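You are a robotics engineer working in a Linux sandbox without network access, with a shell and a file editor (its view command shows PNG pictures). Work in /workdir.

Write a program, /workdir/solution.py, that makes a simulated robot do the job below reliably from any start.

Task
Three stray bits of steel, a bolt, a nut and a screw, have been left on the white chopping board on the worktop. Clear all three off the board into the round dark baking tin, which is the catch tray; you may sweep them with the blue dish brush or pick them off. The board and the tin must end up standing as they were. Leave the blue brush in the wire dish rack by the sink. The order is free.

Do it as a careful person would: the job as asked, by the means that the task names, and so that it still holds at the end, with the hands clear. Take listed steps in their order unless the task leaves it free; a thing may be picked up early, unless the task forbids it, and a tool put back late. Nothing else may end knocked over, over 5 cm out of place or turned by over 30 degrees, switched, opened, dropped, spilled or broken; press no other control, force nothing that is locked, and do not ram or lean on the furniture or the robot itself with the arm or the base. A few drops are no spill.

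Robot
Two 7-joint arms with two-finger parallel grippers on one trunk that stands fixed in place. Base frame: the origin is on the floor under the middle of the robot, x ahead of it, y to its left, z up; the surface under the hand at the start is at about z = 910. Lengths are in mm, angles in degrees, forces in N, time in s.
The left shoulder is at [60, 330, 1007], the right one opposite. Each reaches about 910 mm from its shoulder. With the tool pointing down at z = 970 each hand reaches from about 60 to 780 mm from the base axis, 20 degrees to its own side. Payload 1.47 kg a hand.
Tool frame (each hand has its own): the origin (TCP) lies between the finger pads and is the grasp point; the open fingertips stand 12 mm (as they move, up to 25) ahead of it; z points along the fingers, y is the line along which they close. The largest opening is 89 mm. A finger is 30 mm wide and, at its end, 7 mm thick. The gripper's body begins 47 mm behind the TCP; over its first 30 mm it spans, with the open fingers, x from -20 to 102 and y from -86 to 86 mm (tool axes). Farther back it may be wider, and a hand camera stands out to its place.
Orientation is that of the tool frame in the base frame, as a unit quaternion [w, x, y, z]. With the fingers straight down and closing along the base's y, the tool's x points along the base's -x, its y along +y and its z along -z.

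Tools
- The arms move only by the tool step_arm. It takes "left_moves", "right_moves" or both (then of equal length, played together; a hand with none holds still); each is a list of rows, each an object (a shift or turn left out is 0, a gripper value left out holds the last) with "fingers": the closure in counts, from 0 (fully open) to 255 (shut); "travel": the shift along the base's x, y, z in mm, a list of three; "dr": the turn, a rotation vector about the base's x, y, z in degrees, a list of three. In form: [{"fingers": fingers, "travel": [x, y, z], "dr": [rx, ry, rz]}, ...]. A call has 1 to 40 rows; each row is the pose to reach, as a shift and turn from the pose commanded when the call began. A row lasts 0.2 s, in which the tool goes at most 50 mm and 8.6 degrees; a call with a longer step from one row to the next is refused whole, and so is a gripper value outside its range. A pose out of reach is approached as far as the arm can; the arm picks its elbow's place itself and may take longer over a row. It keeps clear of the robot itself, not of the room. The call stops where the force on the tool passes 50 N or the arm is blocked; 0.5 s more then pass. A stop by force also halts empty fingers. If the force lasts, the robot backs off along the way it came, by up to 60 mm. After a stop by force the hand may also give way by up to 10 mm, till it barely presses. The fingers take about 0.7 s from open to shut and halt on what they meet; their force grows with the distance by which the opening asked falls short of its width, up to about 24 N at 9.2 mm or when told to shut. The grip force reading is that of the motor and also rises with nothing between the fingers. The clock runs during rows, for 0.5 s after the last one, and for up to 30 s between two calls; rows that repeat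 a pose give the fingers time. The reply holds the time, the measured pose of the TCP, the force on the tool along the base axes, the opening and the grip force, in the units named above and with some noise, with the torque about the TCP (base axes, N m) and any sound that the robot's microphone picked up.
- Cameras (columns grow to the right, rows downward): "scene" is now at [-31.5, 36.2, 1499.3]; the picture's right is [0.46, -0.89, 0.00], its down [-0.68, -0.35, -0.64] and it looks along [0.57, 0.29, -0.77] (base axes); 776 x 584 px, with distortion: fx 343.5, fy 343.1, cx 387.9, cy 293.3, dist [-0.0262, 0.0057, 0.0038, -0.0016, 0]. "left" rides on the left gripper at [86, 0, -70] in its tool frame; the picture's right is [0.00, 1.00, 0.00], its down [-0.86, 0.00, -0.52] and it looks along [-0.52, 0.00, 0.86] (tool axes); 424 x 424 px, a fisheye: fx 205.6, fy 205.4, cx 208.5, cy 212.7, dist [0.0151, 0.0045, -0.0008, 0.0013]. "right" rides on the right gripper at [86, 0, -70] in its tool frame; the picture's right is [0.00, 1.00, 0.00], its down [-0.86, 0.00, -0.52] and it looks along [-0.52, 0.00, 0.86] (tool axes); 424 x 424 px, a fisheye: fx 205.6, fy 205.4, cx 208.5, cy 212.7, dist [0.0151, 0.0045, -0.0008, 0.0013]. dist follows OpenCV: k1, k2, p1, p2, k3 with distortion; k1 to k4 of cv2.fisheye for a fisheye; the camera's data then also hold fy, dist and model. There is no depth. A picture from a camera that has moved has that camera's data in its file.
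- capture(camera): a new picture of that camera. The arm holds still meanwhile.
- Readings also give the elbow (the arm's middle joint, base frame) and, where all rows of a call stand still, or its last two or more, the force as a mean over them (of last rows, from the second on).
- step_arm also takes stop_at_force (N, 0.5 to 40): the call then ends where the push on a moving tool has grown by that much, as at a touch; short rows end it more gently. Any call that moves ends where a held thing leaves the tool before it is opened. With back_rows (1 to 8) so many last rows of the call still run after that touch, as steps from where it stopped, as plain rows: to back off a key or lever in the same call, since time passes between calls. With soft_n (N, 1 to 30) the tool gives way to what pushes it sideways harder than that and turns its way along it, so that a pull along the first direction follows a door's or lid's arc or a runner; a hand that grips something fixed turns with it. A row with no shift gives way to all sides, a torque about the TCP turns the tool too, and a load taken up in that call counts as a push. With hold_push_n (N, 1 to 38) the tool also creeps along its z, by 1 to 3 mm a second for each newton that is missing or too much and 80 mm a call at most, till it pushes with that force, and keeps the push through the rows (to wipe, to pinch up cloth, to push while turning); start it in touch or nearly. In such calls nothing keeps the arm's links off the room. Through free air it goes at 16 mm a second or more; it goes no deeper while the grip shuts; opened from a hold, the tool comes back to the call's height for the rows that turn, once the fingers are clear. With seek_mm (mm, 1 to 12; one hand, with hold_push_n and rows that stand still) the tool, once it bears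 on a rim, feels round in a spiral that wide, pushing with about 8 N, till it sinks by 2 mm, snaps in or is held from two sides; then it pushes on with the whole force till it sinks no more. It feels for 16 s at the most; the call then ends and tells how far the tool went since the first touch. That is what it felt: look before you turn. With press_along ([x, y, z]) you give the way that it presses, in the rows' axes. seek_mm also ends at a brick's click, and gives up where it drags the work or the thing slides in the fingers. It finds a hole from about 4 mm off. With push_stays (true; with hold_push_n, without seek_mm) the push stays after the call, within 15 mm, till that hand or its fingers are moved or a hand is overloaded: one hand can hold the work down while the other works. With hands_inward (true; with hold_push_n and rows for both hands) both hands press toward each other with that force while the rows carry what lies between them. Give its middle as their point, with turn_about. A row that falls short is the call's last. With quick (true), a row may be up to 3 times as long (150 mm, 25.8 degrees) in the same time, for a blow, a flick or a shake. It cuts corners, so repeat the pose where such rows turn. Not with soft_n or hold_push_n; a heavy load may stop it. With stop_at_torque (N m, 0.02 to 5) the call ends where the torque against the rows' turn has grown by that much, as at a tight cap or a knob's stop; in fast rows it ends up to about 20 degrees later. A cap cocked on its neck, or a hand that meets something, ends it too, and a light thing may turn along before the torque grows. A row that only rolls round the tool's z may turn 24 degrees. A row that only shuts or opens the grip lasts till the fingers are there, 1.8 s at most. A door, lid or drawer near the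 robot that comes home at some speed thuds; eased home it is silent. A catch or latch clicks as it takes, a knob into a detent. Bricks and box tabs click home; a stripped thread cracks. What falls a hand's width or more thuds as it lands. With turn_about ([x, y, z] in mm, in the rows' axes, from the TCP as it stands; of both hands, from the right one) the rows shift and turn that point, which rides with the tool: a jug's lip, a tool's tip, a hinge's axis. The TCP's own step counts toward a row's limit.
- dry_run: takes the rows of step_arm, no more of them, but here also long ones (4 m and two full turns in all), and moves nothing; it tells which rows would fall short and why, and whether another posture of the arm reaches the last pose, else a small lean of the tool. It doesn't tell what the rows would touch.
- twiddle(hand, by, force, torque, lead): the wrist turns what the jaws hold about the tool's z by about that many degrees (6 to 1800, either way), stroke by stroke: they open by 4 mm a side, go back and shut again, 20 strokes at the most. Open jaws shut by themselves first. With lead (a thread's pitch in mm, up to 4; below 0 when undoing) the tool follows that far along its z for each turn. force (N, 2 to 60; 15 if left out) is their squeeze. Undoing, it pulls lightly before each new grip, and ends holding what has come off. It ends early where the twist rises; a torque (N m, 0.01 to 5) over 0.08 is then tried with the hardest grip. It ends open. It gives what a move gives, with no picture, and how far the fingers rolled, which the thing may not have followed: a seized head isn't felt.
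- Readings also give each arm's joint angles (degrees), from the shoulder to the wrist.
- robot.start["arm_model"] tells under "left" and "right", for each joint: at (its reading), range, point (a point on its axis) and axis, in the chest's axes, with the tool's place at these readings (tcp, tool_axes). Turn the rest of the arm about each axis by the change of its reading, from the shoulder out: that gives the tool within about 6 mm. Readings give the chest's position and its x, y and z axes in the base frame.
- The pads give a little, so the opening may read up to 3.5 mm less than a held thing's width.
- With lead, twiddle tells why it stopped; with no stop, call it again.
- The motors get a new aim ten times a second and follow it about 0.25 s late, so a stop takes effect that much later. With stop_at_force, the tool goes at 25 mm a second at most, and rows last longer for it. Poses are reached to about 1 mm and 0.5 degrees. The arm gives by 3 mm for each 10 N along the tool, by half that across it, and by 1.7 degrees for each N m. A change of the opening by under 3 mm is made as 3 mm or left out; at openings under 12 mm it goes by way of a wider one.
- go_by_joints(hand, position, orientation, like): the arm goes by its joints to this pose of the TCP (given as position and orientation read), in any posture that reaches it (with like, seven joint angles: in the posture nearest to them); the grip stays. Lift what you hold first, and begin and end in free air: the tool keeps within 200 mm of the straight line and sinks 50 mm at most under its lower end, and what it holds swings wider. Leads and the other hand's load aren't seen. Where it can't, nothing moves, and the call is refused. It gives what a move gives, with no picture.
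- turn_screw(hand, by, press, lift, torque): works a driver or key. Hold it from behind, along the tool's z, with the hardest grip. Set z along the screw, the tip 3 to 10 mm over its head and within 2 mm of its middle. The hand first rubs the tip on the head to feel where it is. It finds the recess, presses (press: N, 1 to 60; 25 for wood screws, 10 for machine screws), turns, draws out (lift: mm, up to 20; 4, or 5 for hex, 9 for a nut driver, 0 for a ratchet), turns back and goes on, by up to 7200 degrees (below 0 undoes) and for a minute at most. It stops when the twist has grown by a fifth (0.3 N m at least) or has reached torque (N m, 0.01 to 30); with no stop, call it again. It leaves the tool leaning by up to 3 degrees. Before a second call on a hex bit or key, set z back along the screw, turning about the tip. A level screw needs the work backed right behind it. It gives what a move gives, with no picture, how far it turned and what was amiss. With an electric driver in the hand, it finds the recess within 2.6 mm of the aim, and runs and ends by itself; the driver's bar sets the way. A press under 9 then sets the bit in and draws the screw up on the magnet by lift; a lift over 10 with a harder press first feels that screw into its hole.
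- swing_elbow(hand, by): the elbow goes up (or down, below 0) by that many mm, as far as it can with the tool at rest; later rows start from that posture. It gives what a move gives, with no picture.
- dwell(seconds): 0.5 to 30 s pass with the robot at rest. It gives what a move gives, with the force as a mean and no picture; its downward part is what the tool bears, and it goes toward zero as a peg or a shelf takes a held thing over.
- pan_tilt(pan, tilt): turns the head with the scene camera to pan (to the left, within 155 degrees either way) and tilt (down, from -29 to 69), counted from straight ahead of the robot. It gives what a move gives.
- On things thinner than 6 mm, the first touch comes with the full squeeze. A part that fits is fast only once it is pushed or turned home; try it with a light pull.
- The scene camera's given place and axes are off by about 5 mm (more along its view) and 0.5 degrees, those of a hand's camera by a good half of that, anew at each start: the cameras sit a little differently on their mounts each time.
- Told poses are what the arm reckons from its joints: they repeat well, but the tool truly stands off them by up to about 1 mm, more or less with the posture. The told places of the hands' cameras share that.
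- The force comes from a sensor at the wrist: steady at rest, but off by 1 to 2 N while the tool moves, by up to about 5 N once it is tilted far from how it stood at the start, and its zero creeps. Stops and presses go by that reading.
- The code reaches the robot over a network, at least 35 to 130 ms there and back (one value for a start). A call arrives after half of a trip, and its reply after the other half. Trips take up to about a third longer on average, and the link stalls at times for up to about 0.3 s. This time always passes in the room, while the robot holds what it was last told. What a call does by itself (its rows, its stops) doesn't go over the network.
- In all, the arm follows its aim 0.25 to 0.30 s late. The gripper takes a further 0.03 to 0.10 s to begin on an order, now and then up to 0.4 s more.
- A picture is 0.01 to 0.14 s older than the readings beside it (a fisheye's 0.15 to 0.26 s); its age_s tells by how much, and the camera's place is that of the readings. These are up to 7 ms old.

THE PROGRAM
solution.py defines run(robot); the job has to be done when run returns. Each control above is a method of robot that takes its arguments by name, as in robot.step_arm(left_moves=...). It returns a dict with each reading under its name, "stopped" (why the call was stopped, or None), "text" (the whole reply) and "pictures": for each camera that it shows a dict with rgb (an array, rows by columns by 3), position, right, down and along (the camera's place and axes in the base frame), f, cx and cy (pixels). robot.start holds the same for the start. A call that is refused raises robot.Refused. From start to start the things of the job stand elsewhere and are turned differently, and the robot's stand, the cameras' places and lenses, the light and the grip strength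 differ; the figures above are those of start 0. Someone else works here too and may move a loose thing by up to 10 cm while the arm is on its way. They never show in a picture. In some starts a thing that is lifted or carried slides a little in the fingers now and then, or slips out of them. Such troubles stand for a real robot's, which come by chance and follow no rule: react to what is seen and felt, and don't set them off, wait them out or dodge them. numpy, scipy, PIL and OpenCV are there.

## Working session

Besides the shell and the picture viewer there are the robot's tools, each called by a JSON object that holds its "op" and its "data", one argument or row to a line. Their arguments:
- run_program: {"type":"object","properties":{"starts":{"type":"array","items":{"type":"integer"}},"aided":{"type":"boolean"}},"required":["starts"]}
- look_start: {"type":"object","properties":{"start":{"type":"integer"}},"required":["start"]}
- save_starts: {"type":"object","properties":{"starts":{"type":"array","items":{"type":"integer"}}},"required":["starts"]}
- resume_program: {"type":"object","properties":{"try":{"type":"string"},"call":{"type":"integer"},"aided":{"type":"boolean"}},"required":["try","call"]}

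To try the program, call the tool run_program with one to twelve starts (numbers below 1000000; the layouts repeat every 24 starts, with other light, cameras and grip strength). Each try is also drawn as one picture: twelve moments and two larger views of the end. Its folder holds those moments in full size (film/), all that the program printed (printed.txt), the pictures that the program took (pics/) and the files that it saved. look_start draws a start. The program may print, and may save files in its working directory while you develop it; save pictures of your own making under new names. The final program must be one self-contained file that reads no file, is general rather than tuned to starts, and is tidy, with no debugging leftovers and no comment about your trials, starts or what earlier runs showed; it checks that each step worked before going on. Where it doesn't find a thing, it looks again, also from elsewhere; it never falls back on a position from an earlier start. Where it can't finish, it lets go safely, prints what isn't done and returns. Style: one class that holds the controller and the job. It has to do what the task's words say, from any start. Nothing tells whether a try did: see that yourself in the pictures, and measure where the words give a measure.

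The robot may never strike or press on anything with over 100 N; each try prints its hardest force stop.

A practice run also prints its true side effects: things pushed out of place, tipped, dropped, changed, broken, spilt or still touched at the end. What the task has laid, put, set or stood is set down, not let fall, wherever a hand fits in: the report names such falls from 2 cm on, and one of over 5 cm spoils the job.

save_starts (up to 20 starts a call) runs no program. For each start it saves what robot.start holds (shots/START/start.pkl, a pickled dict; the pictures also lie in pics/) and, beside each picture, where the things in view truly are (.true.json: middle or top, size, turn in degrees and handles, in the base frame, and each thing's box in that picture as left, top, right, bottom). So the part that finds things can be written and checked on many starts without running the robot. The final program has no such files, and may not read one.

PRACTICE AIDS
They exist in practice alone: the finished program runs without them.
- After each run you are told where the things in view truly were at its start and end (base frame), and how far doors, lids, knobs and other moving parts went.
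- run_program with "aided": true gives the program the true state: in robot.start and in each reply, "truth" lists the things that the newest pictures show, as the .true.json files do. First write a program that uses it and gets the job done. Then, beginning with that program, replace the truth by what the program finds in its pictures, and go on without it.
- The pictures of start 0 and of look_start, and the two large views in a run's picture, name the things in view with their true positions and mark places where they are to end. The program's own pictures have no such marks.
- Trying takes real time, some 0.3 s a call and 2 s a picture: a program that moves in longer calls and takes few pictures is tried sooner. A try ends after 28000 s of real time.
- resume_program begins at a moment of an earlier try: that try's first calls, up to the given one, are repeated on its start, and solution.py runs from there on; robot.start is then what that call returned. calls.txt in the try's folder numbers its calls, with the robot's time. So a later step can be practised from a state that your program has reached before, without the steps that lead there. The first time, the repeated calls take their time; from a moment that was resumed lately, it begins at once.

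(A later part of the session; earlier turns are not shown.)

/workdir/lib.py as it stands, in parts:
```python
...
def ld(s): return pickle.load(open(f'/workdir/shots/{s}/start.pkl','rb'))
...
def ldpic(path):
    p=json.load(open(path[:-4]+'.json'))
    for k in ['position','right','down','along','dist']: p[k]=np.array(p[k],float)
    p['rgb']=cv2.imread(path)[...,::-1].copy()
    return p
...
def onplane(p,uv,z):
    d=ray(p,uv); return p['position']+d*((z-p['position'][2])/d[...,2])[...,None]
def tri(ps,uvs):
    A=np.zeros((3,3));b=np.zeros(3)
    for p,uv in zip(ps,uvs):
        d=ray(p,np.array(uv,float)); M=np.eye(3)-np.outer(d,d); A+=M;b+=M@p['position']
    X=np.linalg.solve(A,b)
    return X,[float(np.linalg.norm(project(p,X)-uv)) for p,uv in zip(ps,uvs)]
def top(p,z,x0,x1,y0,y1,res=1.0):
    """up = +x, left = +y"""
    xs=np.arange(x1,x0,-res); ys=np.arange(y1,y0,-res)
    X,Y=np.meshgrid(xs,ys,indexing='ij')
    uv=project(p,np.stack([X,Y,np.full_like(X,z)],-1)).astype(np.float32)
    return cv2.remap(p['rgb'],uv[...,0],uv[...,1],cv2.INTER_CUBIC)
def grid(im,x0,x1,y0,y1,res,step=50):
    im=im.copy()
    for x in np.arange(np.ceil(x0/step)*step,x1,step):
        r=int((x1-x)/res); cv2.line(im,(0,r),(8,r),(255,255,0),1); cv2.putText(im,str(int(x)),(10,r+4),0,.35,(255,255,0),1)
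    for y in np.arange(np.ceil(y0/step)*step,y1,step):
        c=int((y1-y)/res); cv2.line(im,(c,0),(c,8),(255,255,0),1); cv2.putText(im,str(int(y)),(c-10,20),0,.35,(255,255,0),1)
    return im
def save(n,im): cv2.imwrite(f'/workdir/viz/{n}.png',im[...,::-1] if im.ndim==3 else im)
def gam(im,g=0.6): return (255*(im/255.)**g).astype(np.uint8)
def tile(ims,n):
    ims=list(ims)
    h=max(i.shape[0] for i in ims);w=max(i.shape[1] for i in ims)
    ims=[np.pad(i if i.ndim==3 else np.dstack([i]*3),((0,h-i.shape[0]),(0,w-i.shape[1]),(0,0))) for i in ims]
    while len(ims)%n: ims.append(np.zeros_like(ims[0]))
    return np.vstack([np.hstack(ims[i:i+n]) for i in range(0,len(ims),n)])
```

View /workdir/runs/003_start0/film.png

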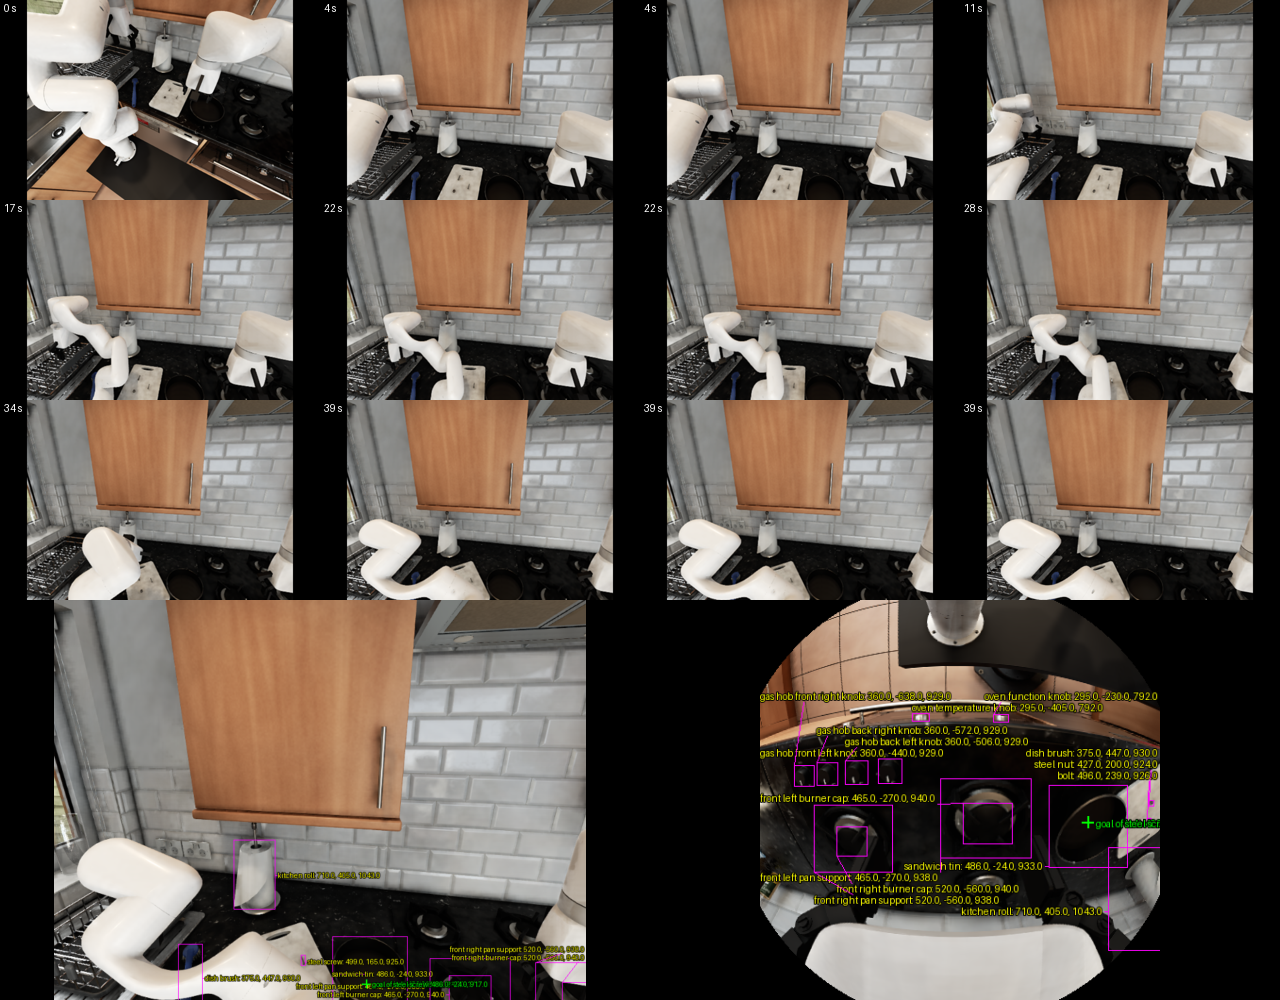

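```bash
cd /workdir; python3 -c "
from lib import *
R='runs/003_start0/pics/'
ims=[cv2.resize(gam(ldpic(R+n+'_left.png')['rgb'],.75),None,fx=1.5,fy=1.5,interpolation=cv2.INTER_CUBIC) for n in ['006','008','010','013','015','018']]
save('t',tile(ims,3))
ims=[cv2.resize(gam(ldpic(R+n+'_left.png')['rgb'],.75),None,fx=1.5,fy=1.5,interpolation=cv2.INTER_CUBIC) for n in ['020','042','044','049']]
save('t2',tile(ims,2))
"
```

```text
(no output)
```

View /workdir/viz/t.png

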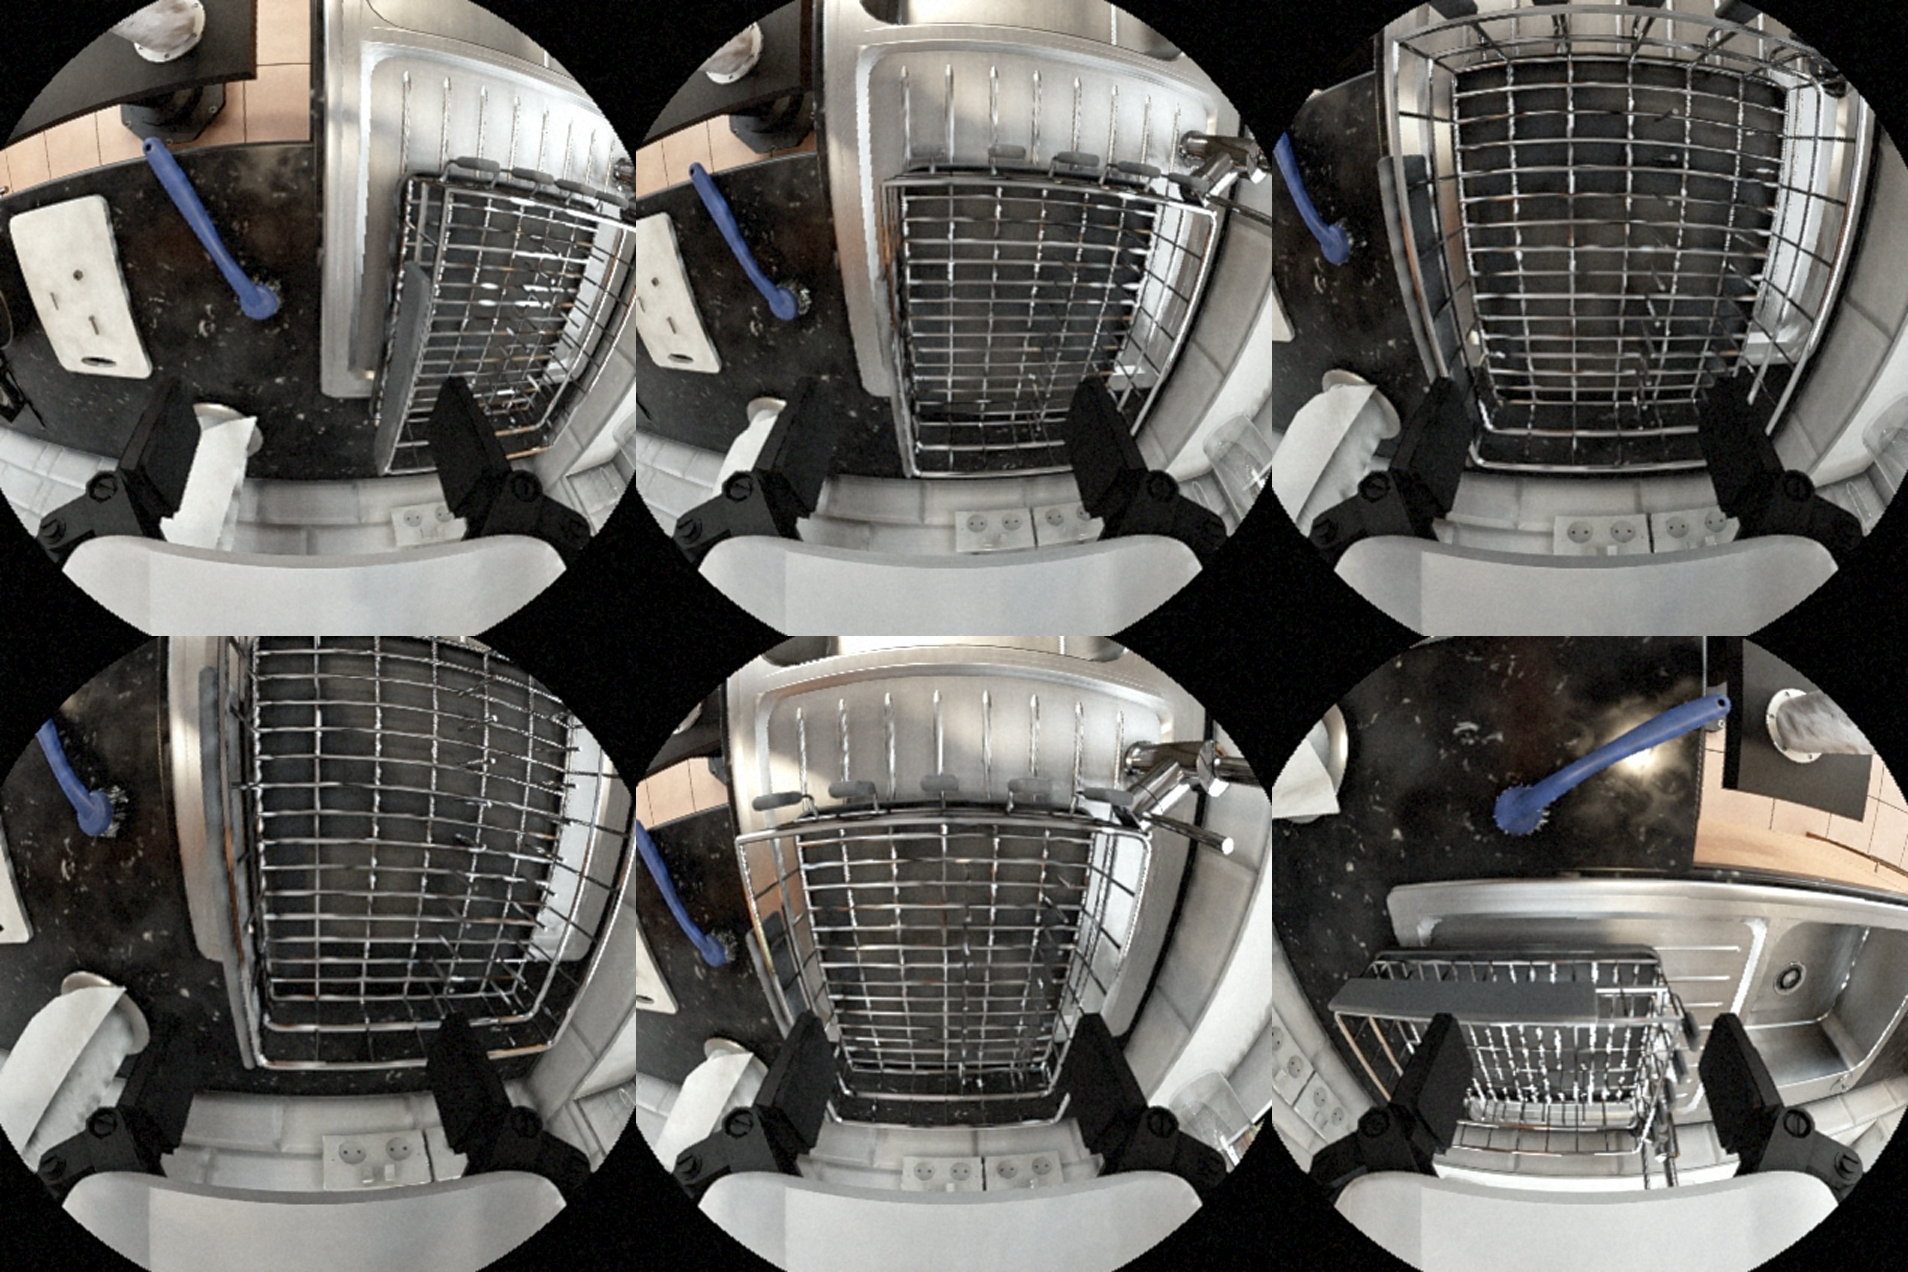

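View /workdir/runs/003_start0/pics/004_scene.png

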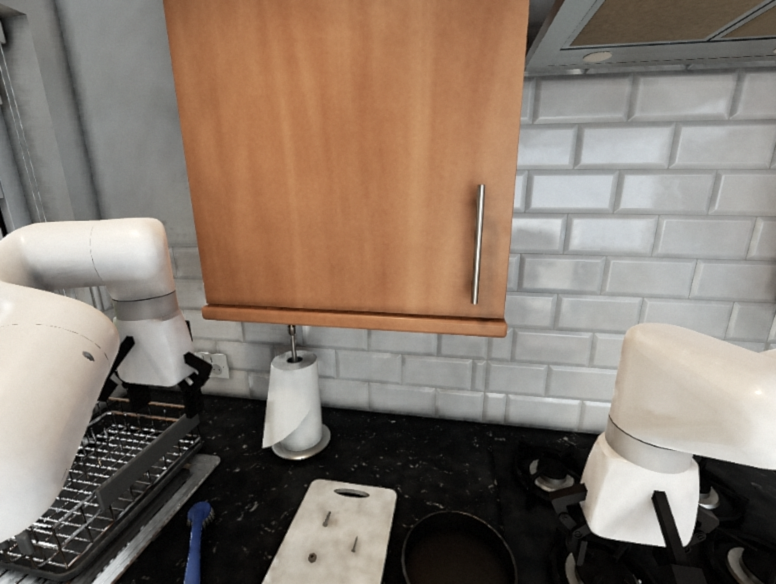

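```bash
cd /workdir; python3 -c "
from lib import *
R='runs/003_start0/pics/'
ims=[cv2.resize(gam(ldpic(R+n+'_left.png')['rgb'],.75),None,fx=1.5,fy=1.5,interpolation=cv2.INTER_CUBIC) for n in ['042','044','046']]
ims+= [ld(s)['pictures']['scene']['rgb'][:330,150:776] for s in [2,4,12]]
save('t2',tile(ims,3))
"
```

```text
(no output)
```

View /workdir/viz/t2.png

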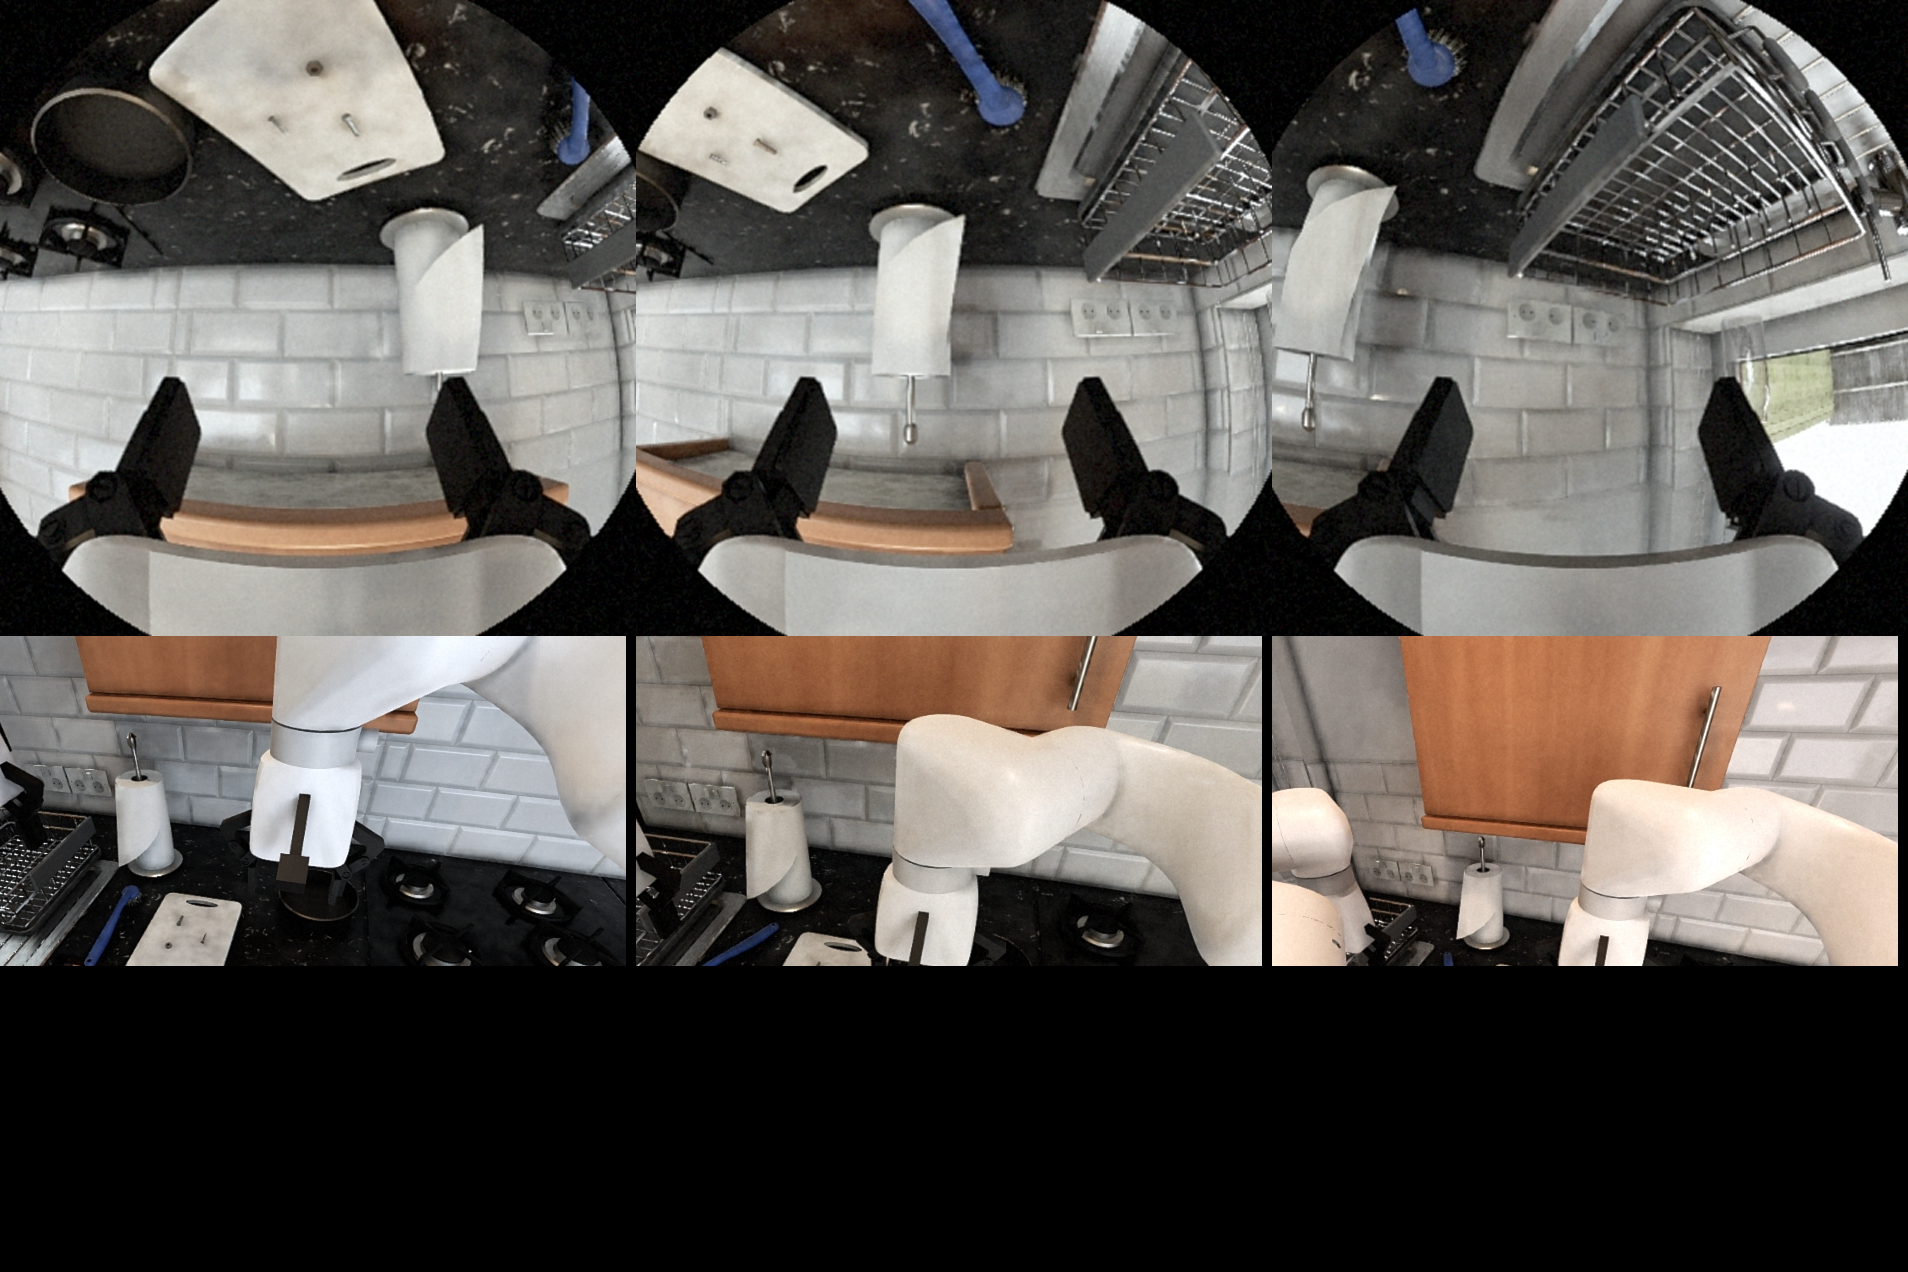

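```bash
cd /workdir; python3 -c "
from lib import *
R='runs/003_start0/pics/'
P={n:ldpic(R+n+'.png') for n in ['004_scene','042_left','044_left','046_left','006_left','008_left','010_left','013_left','015_left','018_left']}
s=lambda u,v:((u+.5)/1.5-.5,(v+.5)/1.5-.5)
print('cupb left',tri([P['004_scene'],P['042_left']],[(203,318),s(568,483)]))
print('cupb right',tri([P['004_scene'],P['042_left']],[(505,337),s(70,486)]))
print('roll top',tri([P['004_scene'],P['044_left'],P['046_left']],[(292,326),s(910-636,440),s(1308-1272,428)]))
# pelmet lower edge: lines
for z in [1280,1290,1300,1310,1320]:
    print(z,onplane(P['004_scene'],np.array([[203,318],[350,328],[505,337]]),z).round(), onplane(P['042_left'],np.array([s(310,513),s(310,548)]),z).round())
# rack corners
print('rack near-right top',tri([P['006_left'],P['008_left'],P['015_left'],P['010_left']],[s(413,181),s(884-636,182),s(738-636,840-636),s(1398-1272,43)]))
print('rack near-left top',tri([P['008_left'],P['015_left'],P['010_left']],[s(1216-636,213),s(1149-636,840-636),s(1822-1272,85)]))
print('rack far-right top',tri([P['006_left'],P['008_left'],P['013_left'],P['010_left']],[s(386,470),s(913-636,474),s(258,1062-636),s(1474-1272,460)]))
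print('tap lever',tri([P['015_left'],P['046_left']],[s(1227-636,846-636),s(1888-1272,278)]))
a=(200,800,500,1000,1)
save('t',tile([grid(gam(top(P[n],z,*a),.8),*a) for z in (941,1035) for n in ['008_left','010_left','015_left']],3))
"
```

```text
cupb left (array([ 572.06567127,  507.85789674, 1324.51709071]), [4.6832973929357555, 4.3353254329980295])
cupb right (array([ 572.11546201,  -89.48255425, 1325.84903726]), [1.9888292974309607, 1.8137785658217442])
roll top (array([ 734.49770808,  388.12098772, 1258.84491055]), [0.6893920054909864, 1.692929687262633, 1.2095889537192281])
1280 [[ 696.  600. 1280.]
 [ 691.  226. 1280.]
 [ 696. -109. 1280.]] [[ 494.  199. 1280.]
 [ 438.  199. 1280.]]
1290 [[ 670.  578. 1290.]
 [ 665.  218. 1290.]
 [ 670. -105. 1290.]] [[ 518.  199. 1290.]
 [ 456.  199. 1290.]]
1300 [[ 645.  557. 1300.]
 [ 640.  210. 1300.]
 [ 645. -100. 1300.]] [[ 543.  199. 1300.]
 [ 475.  199. 1300.]]
1310 [[ 619.  536. 1310.]
 [ 615.  203. 1310.]
 [ 619.  -95. 1310.]] [[ 568.  199. 1310.]
 [ 493.  199. 1310.]]
1320 [[ 593.  515. 1320.]
 [ 589.  195. 1320.]
 [ 594.  -91. 1320.]] [[ 592.  198. 1320.]
 [ 512.  199. 1320.]]
rack near-right top (array([ 314.18249434,  644.19719999, 1012.95387549]), [5.995158442756426, 7.535391776952822, 3.7019204023241663, 4.538899190262837])
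rack near-left top (array([ 318.45574897,  942.03727976, 1014.94230513]), [8.90945496218738, 5.747421514122747, 17.778638462209223])
rack far-right top (array([ 645.81026877,  655.71920271, 1045.45433668]), [1.179530088631288, 0.8689359724157922, 0.4302698423365678, 0.8814840422788345])
tap lever (array([ 301.42093465,  958.30911835, 1085.25660561]), [2.3769610413403903, 1.0856118435327209])
```

View /workdir/viz/t.png

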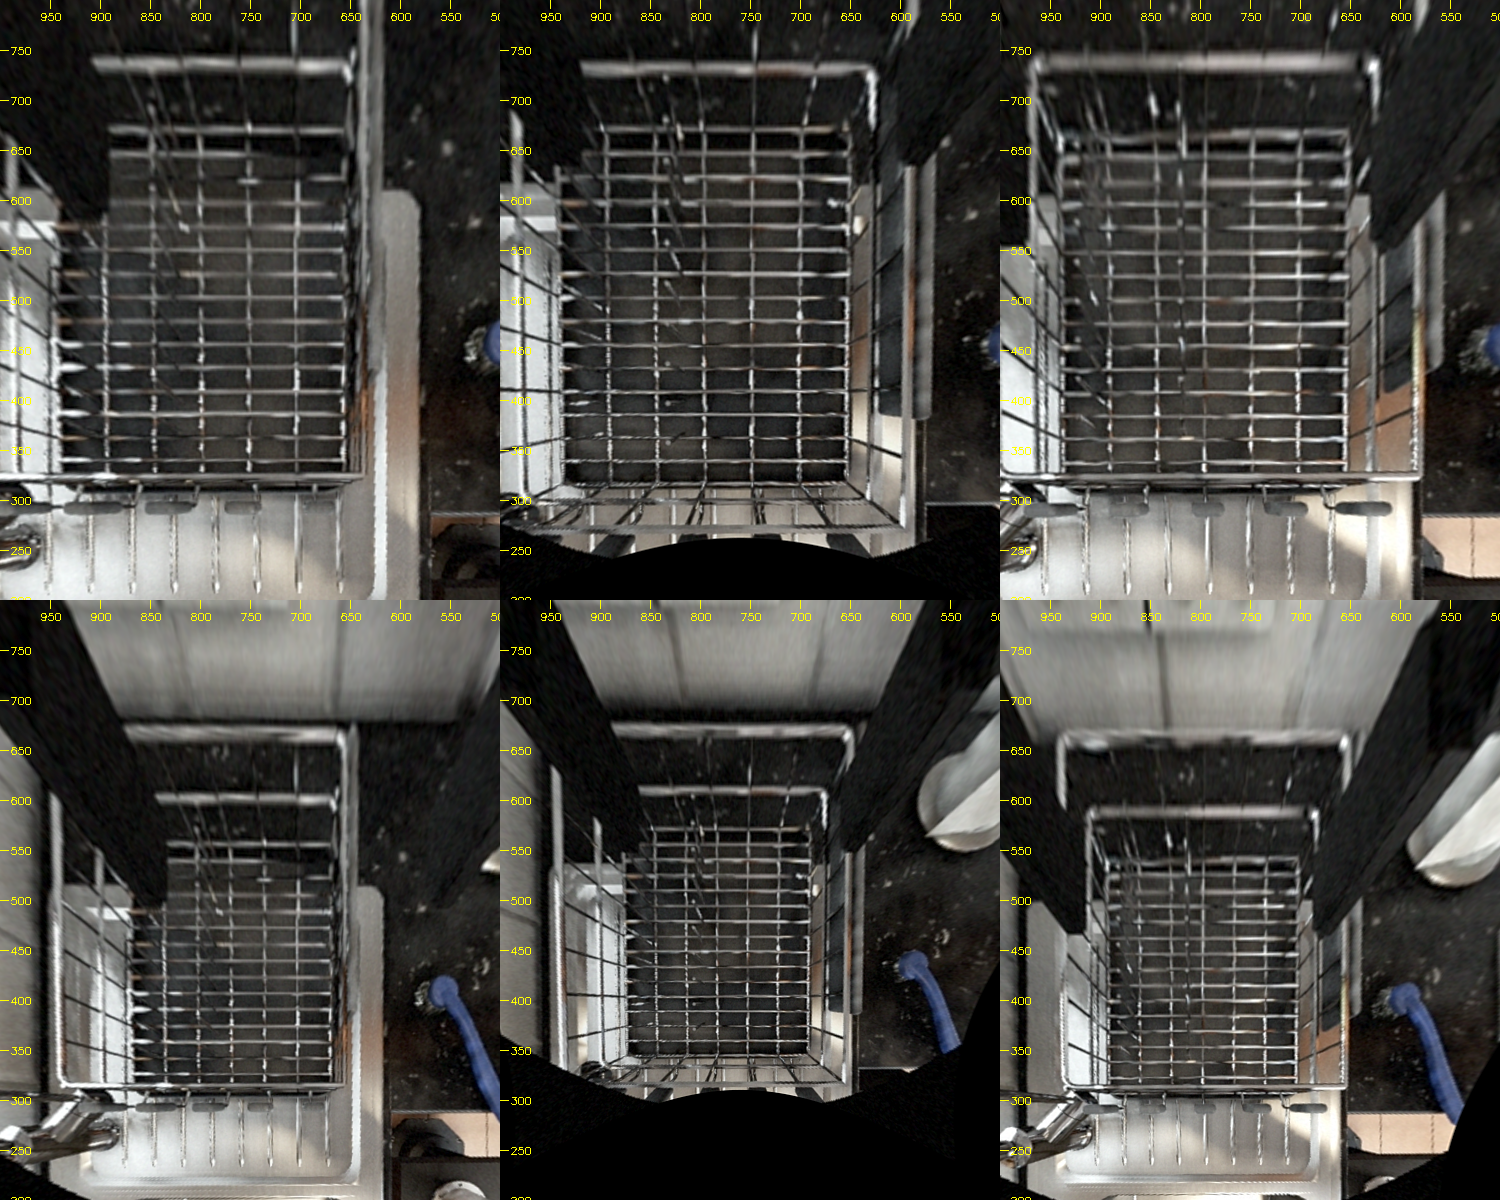

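```bash
cd /workdir; cat > base.py <<'E'
import numpy as np, cv2
from scipy.spatial.transform import Rotation as Rot
DOWN=Rot.from_quat([0,1,0,0])
def ori(yaw=0,lean=(0,0)): return Rot.from_rotvec([lean[1],-lean[0],0],degrees=True)*Rot.from_euler('z',yaw,degrees=True)*DOWN
class B:
    def __init__(s,robot,yaw=0):
        s.r=robot; s.last=robot.start; s.yaw={'left':yaw,'right':0}; s.lean={'left':np.zeros(2),'right':np.zeros(2)}
    def pose(s,h='left'):
        q=s.last[h+'_orientation']; return np.array(s.last[h+'_position']),Rot.from_quat([q[1],q[2],q[3],q[0]])
    def move(s,p=None,yaw=None,lean=None,fingers=None,step=40,hold=0,h='left',**kw):
        p0,R0=s.pose(h); d=np.zeros(3) if p is None else np.array(p,float)-p0
        y0,l0=s.yaw[h],s.lean[h]
        y1=y0 if yaw is None else yaw; l1=l0 if lean is None else np.array(lean,float)
        n=int(max(1,np.ceil(np.linalg.norm(d)/step),np.ceil(np.hypot(y1-y0,np.linalg.norm(l1-l0))/7.5)))
        rows=[{'travel':(d*i/n).tolist(),'dr':(ori(y0+(y1-y0)*i/n,l0+(l1-l0)*i/n)*R0.inv()).as_rotvec(degrees=True).tolist()} for i in list(range(1,n+1))+[n]*hold]
        if fingers is not None:
            for r in rows: r['fingers']=int(fingers)
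        s.yaw[h],s.lean[h]=y1,l1
        s.last=s.r.step_arm(**{h+'_moves':rows},**kw); s.show(h,p); return s.last
    def grip(s,c,n=1):
        s.last=s.r.step_arm(left_moves=[{'fingers':int(c)}]*n); s.show('left')
    def show(s,h,p=None):
        l=s.last
        print(l['t'],h[0],'want',None if p is None else np.round(p,1),'at',l[h+'_position'],'F',l[h+'_wrist_force'],'M',l[h+'_moment'],'w',l[h+'_width'],l[h+'_grip_force'],'J',np.round(l[h+'_joint angles']).astype(int),'Ez',l[h+'_elbow'][2],l['stopped'] or '',[x for x in l['text'].split('\n') if 'sound' in x or 'hear' in x] or '')
    def cap(s,c='left'):
        r=s.r.capture(camera=c); print('  cap',r.get('taken')); s.tr={t['name']:t for t in r.get('truth',[])}; return r['pictures'][c]
E
cat base.py > solution.py; cat >> solution.py <<'E'
def run(robot):
    b=B(robot)
    T={t['name']:t for t in robot.start['truth']}
    b.move([300,-380,1150],yaw=-20,h='right')
    b.move([380,400,1150],yaw=-20); b.cap()
    b.move([380,250,1150],yaw=-90); b.cap()
    b.move([380,50,1150],yaw=-180); b.cap()
    b.move([380,209,1100],yaw=-180); b.cap()
    tin=np.array(T['sandwich tin']['centre'])
    for k,n in enumerate(['steel screw','steel nut','bolt']):
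        c=np.array(T[n]['centre'])
        b.move([c[0]-30,c[1],1000],fingers=0); b.cap()
        b.move([c[0],c[1],975],fingers=0); b.cap()
        b.move([c[0],c[1],956],fingers=170,hold=3); b.cap()
        b.move([c[0],c[1],938],step=2,stop_at_force=3)
        z=b.pose()[0][2]
        b.move([c[0],c[1],z+1.5],hold=1)
        b.grip(255); b.cap()
        b.move([c[0],c[1],995]); b.cap()
        x,y=tin[0],tin[1]+35*(k-1)
        b.move([x,y,995]); b.cap()
        b.move([x,y,950]); 
        b.move([x,y,925],step=2,stop_at_force=3)
        b.move(b.pose()[0]+[0,0,1.5])
        b.grip(185); b.cap()
        b.move([x,y,1000]); b.cap()
    b.move([tin[0]-60,tin[1],1030],fingers=0); b.cap()
    br=T['dish brush']; c=np.array(br['centre']); a=br['yaw']
    b.move([c[0],c[1],1080],yaw=a-180); b.cap()
    u=np.array([np.cos(np.radians(a)),np.sin(np.radians(a)),0]); v=np.array([-u[1],u[0],0])
    b.move(c+v*50+[0,0,60],yaw=a-90); b.cap()
    b.move(c-v*50+[0,0,60],yaw=a-270); b.cap()
    b.move(c+[0,0,60],yaw=a-180); b.cap()
    b.move([c[0],c[1],965],fingers=110,hold=3); b.cap()
    b.move([c[0],c[1],925],step=3,stop_at_force=3)
    b.move(b.pose()[0]+[0,0,5]); b.grip(255); b.cap()
    b.move([c[0],c[1],980]); b.cap();b.cap('scene')
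    b.move([c[0],c[1],1110],yaw=-180); b.cap()
    b.move([490,740,1110]); b.cap(); b.cap('scene')
    b.move([490,740,1000]); b.cap()
    b.move([490,740,950],step=3,stop_at_force=3); b.cap(); b.cap('scene')
    b.grip(150); b.cap()
    b.move([490,740,1110]); b.cap()
    b.move([400,740,1150],fingers=0); b.cap()
E
```

```text
(no output)
```

{"op": "run_program", "data": {
  "starts": [0],
  "aided": true
}}

```text
start 0: the program ran to its end; ended at 106 s after 107 calls; force stops 0; side effects: none; picture: runs/004_start0/film.png
truly, at the start (base frame, mm): bolt middle [500.0, 239.0, 926.0], turned -90.0 degrees; sandwich tin middle [440.0, -21.0, 933.0], turned -90.0 degrees; steel nut middle [420.0, 239.0, 924.0], turned -90.0 degrees; steel screw middle [460.0, 169.0, 925.0], turned -90.0 degrees; dish brush middle [375.0, 447.0, 930.0], turned 32.0 degrees; dish rack top [490.0, 730.0, 941.0], turned 0.0 degrees; chopping board middle [460.0, 209.0, 915.0], turned 0.0 degrees; dishwasher start button middle [304.0, 95.0, 794.0], slid to -0.0 (shut 0.0, open 3.0); dishwasher programme button middle [304.0, 151.0, 794.0], slid to -0.0 (shut 0.0, open 3.0); kitchen roll middle [710.0, 405.0, 1043.0], turned -90.0 degrees; front left burner cap middle [465.0, -270.0, 940.0], turned -90.0 degrees; front left pan support middle [465.0, -270.0, 938.0], turned -90.0 degrees
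truly, at the end (base frame, mm): bolt middle [440.0, 14.0, 919.0], turned -90.0 degrees; sandwich tin middle [440.0, -21.0, 933.0], turned -90.0 degrees; steel nut middle [440.0, -21.0, 917.0], turned -90.0 degrees; steel screw middle [440.0, -56.0, 918.0], turned -90.0 degrees; dish brush middle [490.0, 740.0, 961.0], turned 0.0 degrees; dish rack top [490.0, 730.0, 941.0], turned 0.0 degrees; dish rack middle [481.0, 794.0, 973.0], turned 0.0 degrees; gas hob front left knob middle [360.0, -440.0, 929.0], turned to 0.0 degrees (shut 0.0, open 160.0); gas hob back left knob middle [360.0, -506.0, 929.0], turned to 0.0 degrees (shut 0.0, open 160.0); tap lever middle [305.0, 950.0, 992.0], turned to -0.0 degrees (shut 0.0, open 60.0); front left burner cap middle [465.0, -270.0, 940.0], turned -90.0 degrees; front left pan support middle [465.0, -270.0, 938.0], turned -90.0 degrees; gas hob back right knob middle [360.0, -572.0, 929.0], turned to 0.0 degrees (shut 0.0, open 160.0); tap spout middle [189.0, 955.0, 1185.0], turned to 0.0 degrees (shut 0.0, open 100.0); gas hob front right knob middle [360.0, -638.0, 929.0], turned to 0.0 degrees (shut 0.0, open 160.0); front right burner cap middle [520.0, -560.0, 940.0], turned -90.0 degrees
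truly, parts that move: dishwasher start button slides from 0 (shut) to 3 (open) mm: -0 at the start, -0 to -0 on the way, -0 at the end; dishwasher programme button slides from 0 (shut) to 3 (open) mm: -0 at the start, -0 to -0 on the way, -0 at the end; gas hob front left knob turns from 0 (shut) to 160 (open) degrees: 0 at the start, 0 to 0 on the way, 0 at the end; gas hob back left knob turns from 0 (shut) to 160 (open) degrees: 0 at the start, 0 to 0 on the way, 0 at the end; gas hob back right knob turns from 0 (shut) to 160 (open) degrees: 0 at the start, 0 to 0 on the way, 0 at the end; gas hob front right knob turns from 0 (shut) to 160 (open) degrees: 0 at the start, 0 to 0 on the way, 0 at the end; oven temperature knob turns from 0 (shut) to 260 (open) degrees: 0 at the start, 0 to 0 on the way, 0 at the end; oven function knob turns from 0 (shut) to 180 (open) degrees: 0 at the start, 0 to 0 on the way, 0 at the end
 ] at [401.1, 404.1, 989.8] F [0.0, 0.1, 0.0] M [-0.02, 0.0, 0.01] w 88.7 0.0 J [  8 -26 -17 137  -8  68 -63] Ez 1291.9  
  cap 
83.2 l want [375. 447. 990.] at [375.3, 447.0, 990.6] F [-0.3, -0.2, 0.0] M [0.03, -0.06, 0.0] w 88.7 0.2 J [-12 -27  -7 139  -4  68  15] Ez 1291.1  
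  cap 
84.7 l want [375. 447. 965.] at [374.2, 447.2, 964.8] F [-0.1, 0.5, 0.2] M [-0.06, -0.01, 0.0] w 50.8 0.0 J [-12 -26  -8 142  -4  64  15] Ez 1293.0  
  cap 
88.1 l want [375. 447. 925.] at [375.7, 447.5, 932.9] F [-0.3, -0.2, 0.3] M [0.04, -0.01, 0.02] w 50.8 0.2 J [-12 -24  -8 146  -4  58  14] Ez 1296.2 stopped in row 13 (left hand): the force on the tool changed by as much as was asked; the commanded pose now lies on the row's line, as far along as the tool got 
88.9 l want [375.7 447.5 937.9] at [374.9, 447.4, 937.2] F [-0.3, 0.0, 0.0] M [0.02, -0.03, 0.0] w 50.8 0.0 J [-12 -24  -8 146  -4  59  15] Ez 1295.0  
90.3 l want None at [375.2, 447.4, 938.1] F [-0.5, 0.0, -0.3] M [0.04, -0.08, 0.01] w 20.3 23.9 J [-12 -25  -8 146  -4  59  15] Ez 1295.0  
  cap 
91.5 l want [375. 447. 980.] at [375.2, 447.1, 979.7] F [0.1, 0.3, -0.7] M [-0.05, 0.04, 0.01] w 20.3 23.6 J [-12 -27  -7 140  -4  66  15] Ez 1292.1  
  cap 
  cap 
93.2 l want [ 375.  447. 1110.] at [375.3, 446.8, 1109.8] F [-0.2, 0.6, -0.7] M [-0.07, -0.01, 0.01] w 20.3 23.9 J [ -5 -27 -11 119  -5  88 -15] Ez 1291.0  
  cap 
95.8 l want [ 490  740 1110] at [489.7, 740.1, 1109.7] F [0.1, 0.6, -1.1] M [-0.07, 0.04, 0.01] w 20.3 24.1 J [-27  31 -29  55  14  98 -51] Ez 1235.9  
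  cap 
  cap 
98.0 l want [ 490  740 1000] at [490.9, 740.2, 1000.9] F [-0.3, -0.3, -0.4] M [0.03, -0.03, 0.0] w 20.3 23.8 J [-22  26 -29  80  12  77 -51] Ez 1249.0  
  cap 
101.3 l want [490 740 950] at [489.4, 740.3, 968.8] F [-0.4, 0.1, 0.5] M [-0.01, -0.06, 0.01] w 20.3 24.2 J [-22  27 -28  84  13  72 -51] Ez 1248.0 stopped in row 13 (left hand): the force on the tool changed by as much as was asked; the commanded pose now lies on the row's line, as far along as the tool got 
  cap 
  cap 
103.3 l want None at [489.4, 740.5, 967.8] F [-0.1, 0.5, 0.1] M [-0.05, -0.02, 0.01] w 37.3 0.1 J [-22  27 -28  84  13  72 -51] Ez 1248.0  
  cap 
104.9 l want [ 490  740 1110] at [490.2, 738.9, 1110.1] F [0.0, -0.2, -0.1] M [0.04, 0.01, 0.01] w 37.3 0.0 J [-28  31 -27  53  14  98 -50] Ez 1234.1  
  cap 
106.4 l want [ 400  740 1150] at [399.9, 740.5, 1150.3] F [-0.4, -0.2, 0.2] M [0.04, -0.06, 0.01] w 88.7 0.0 J [-27  16 -30  68   8  97 -55] Ez 1275.0  
  cap
```

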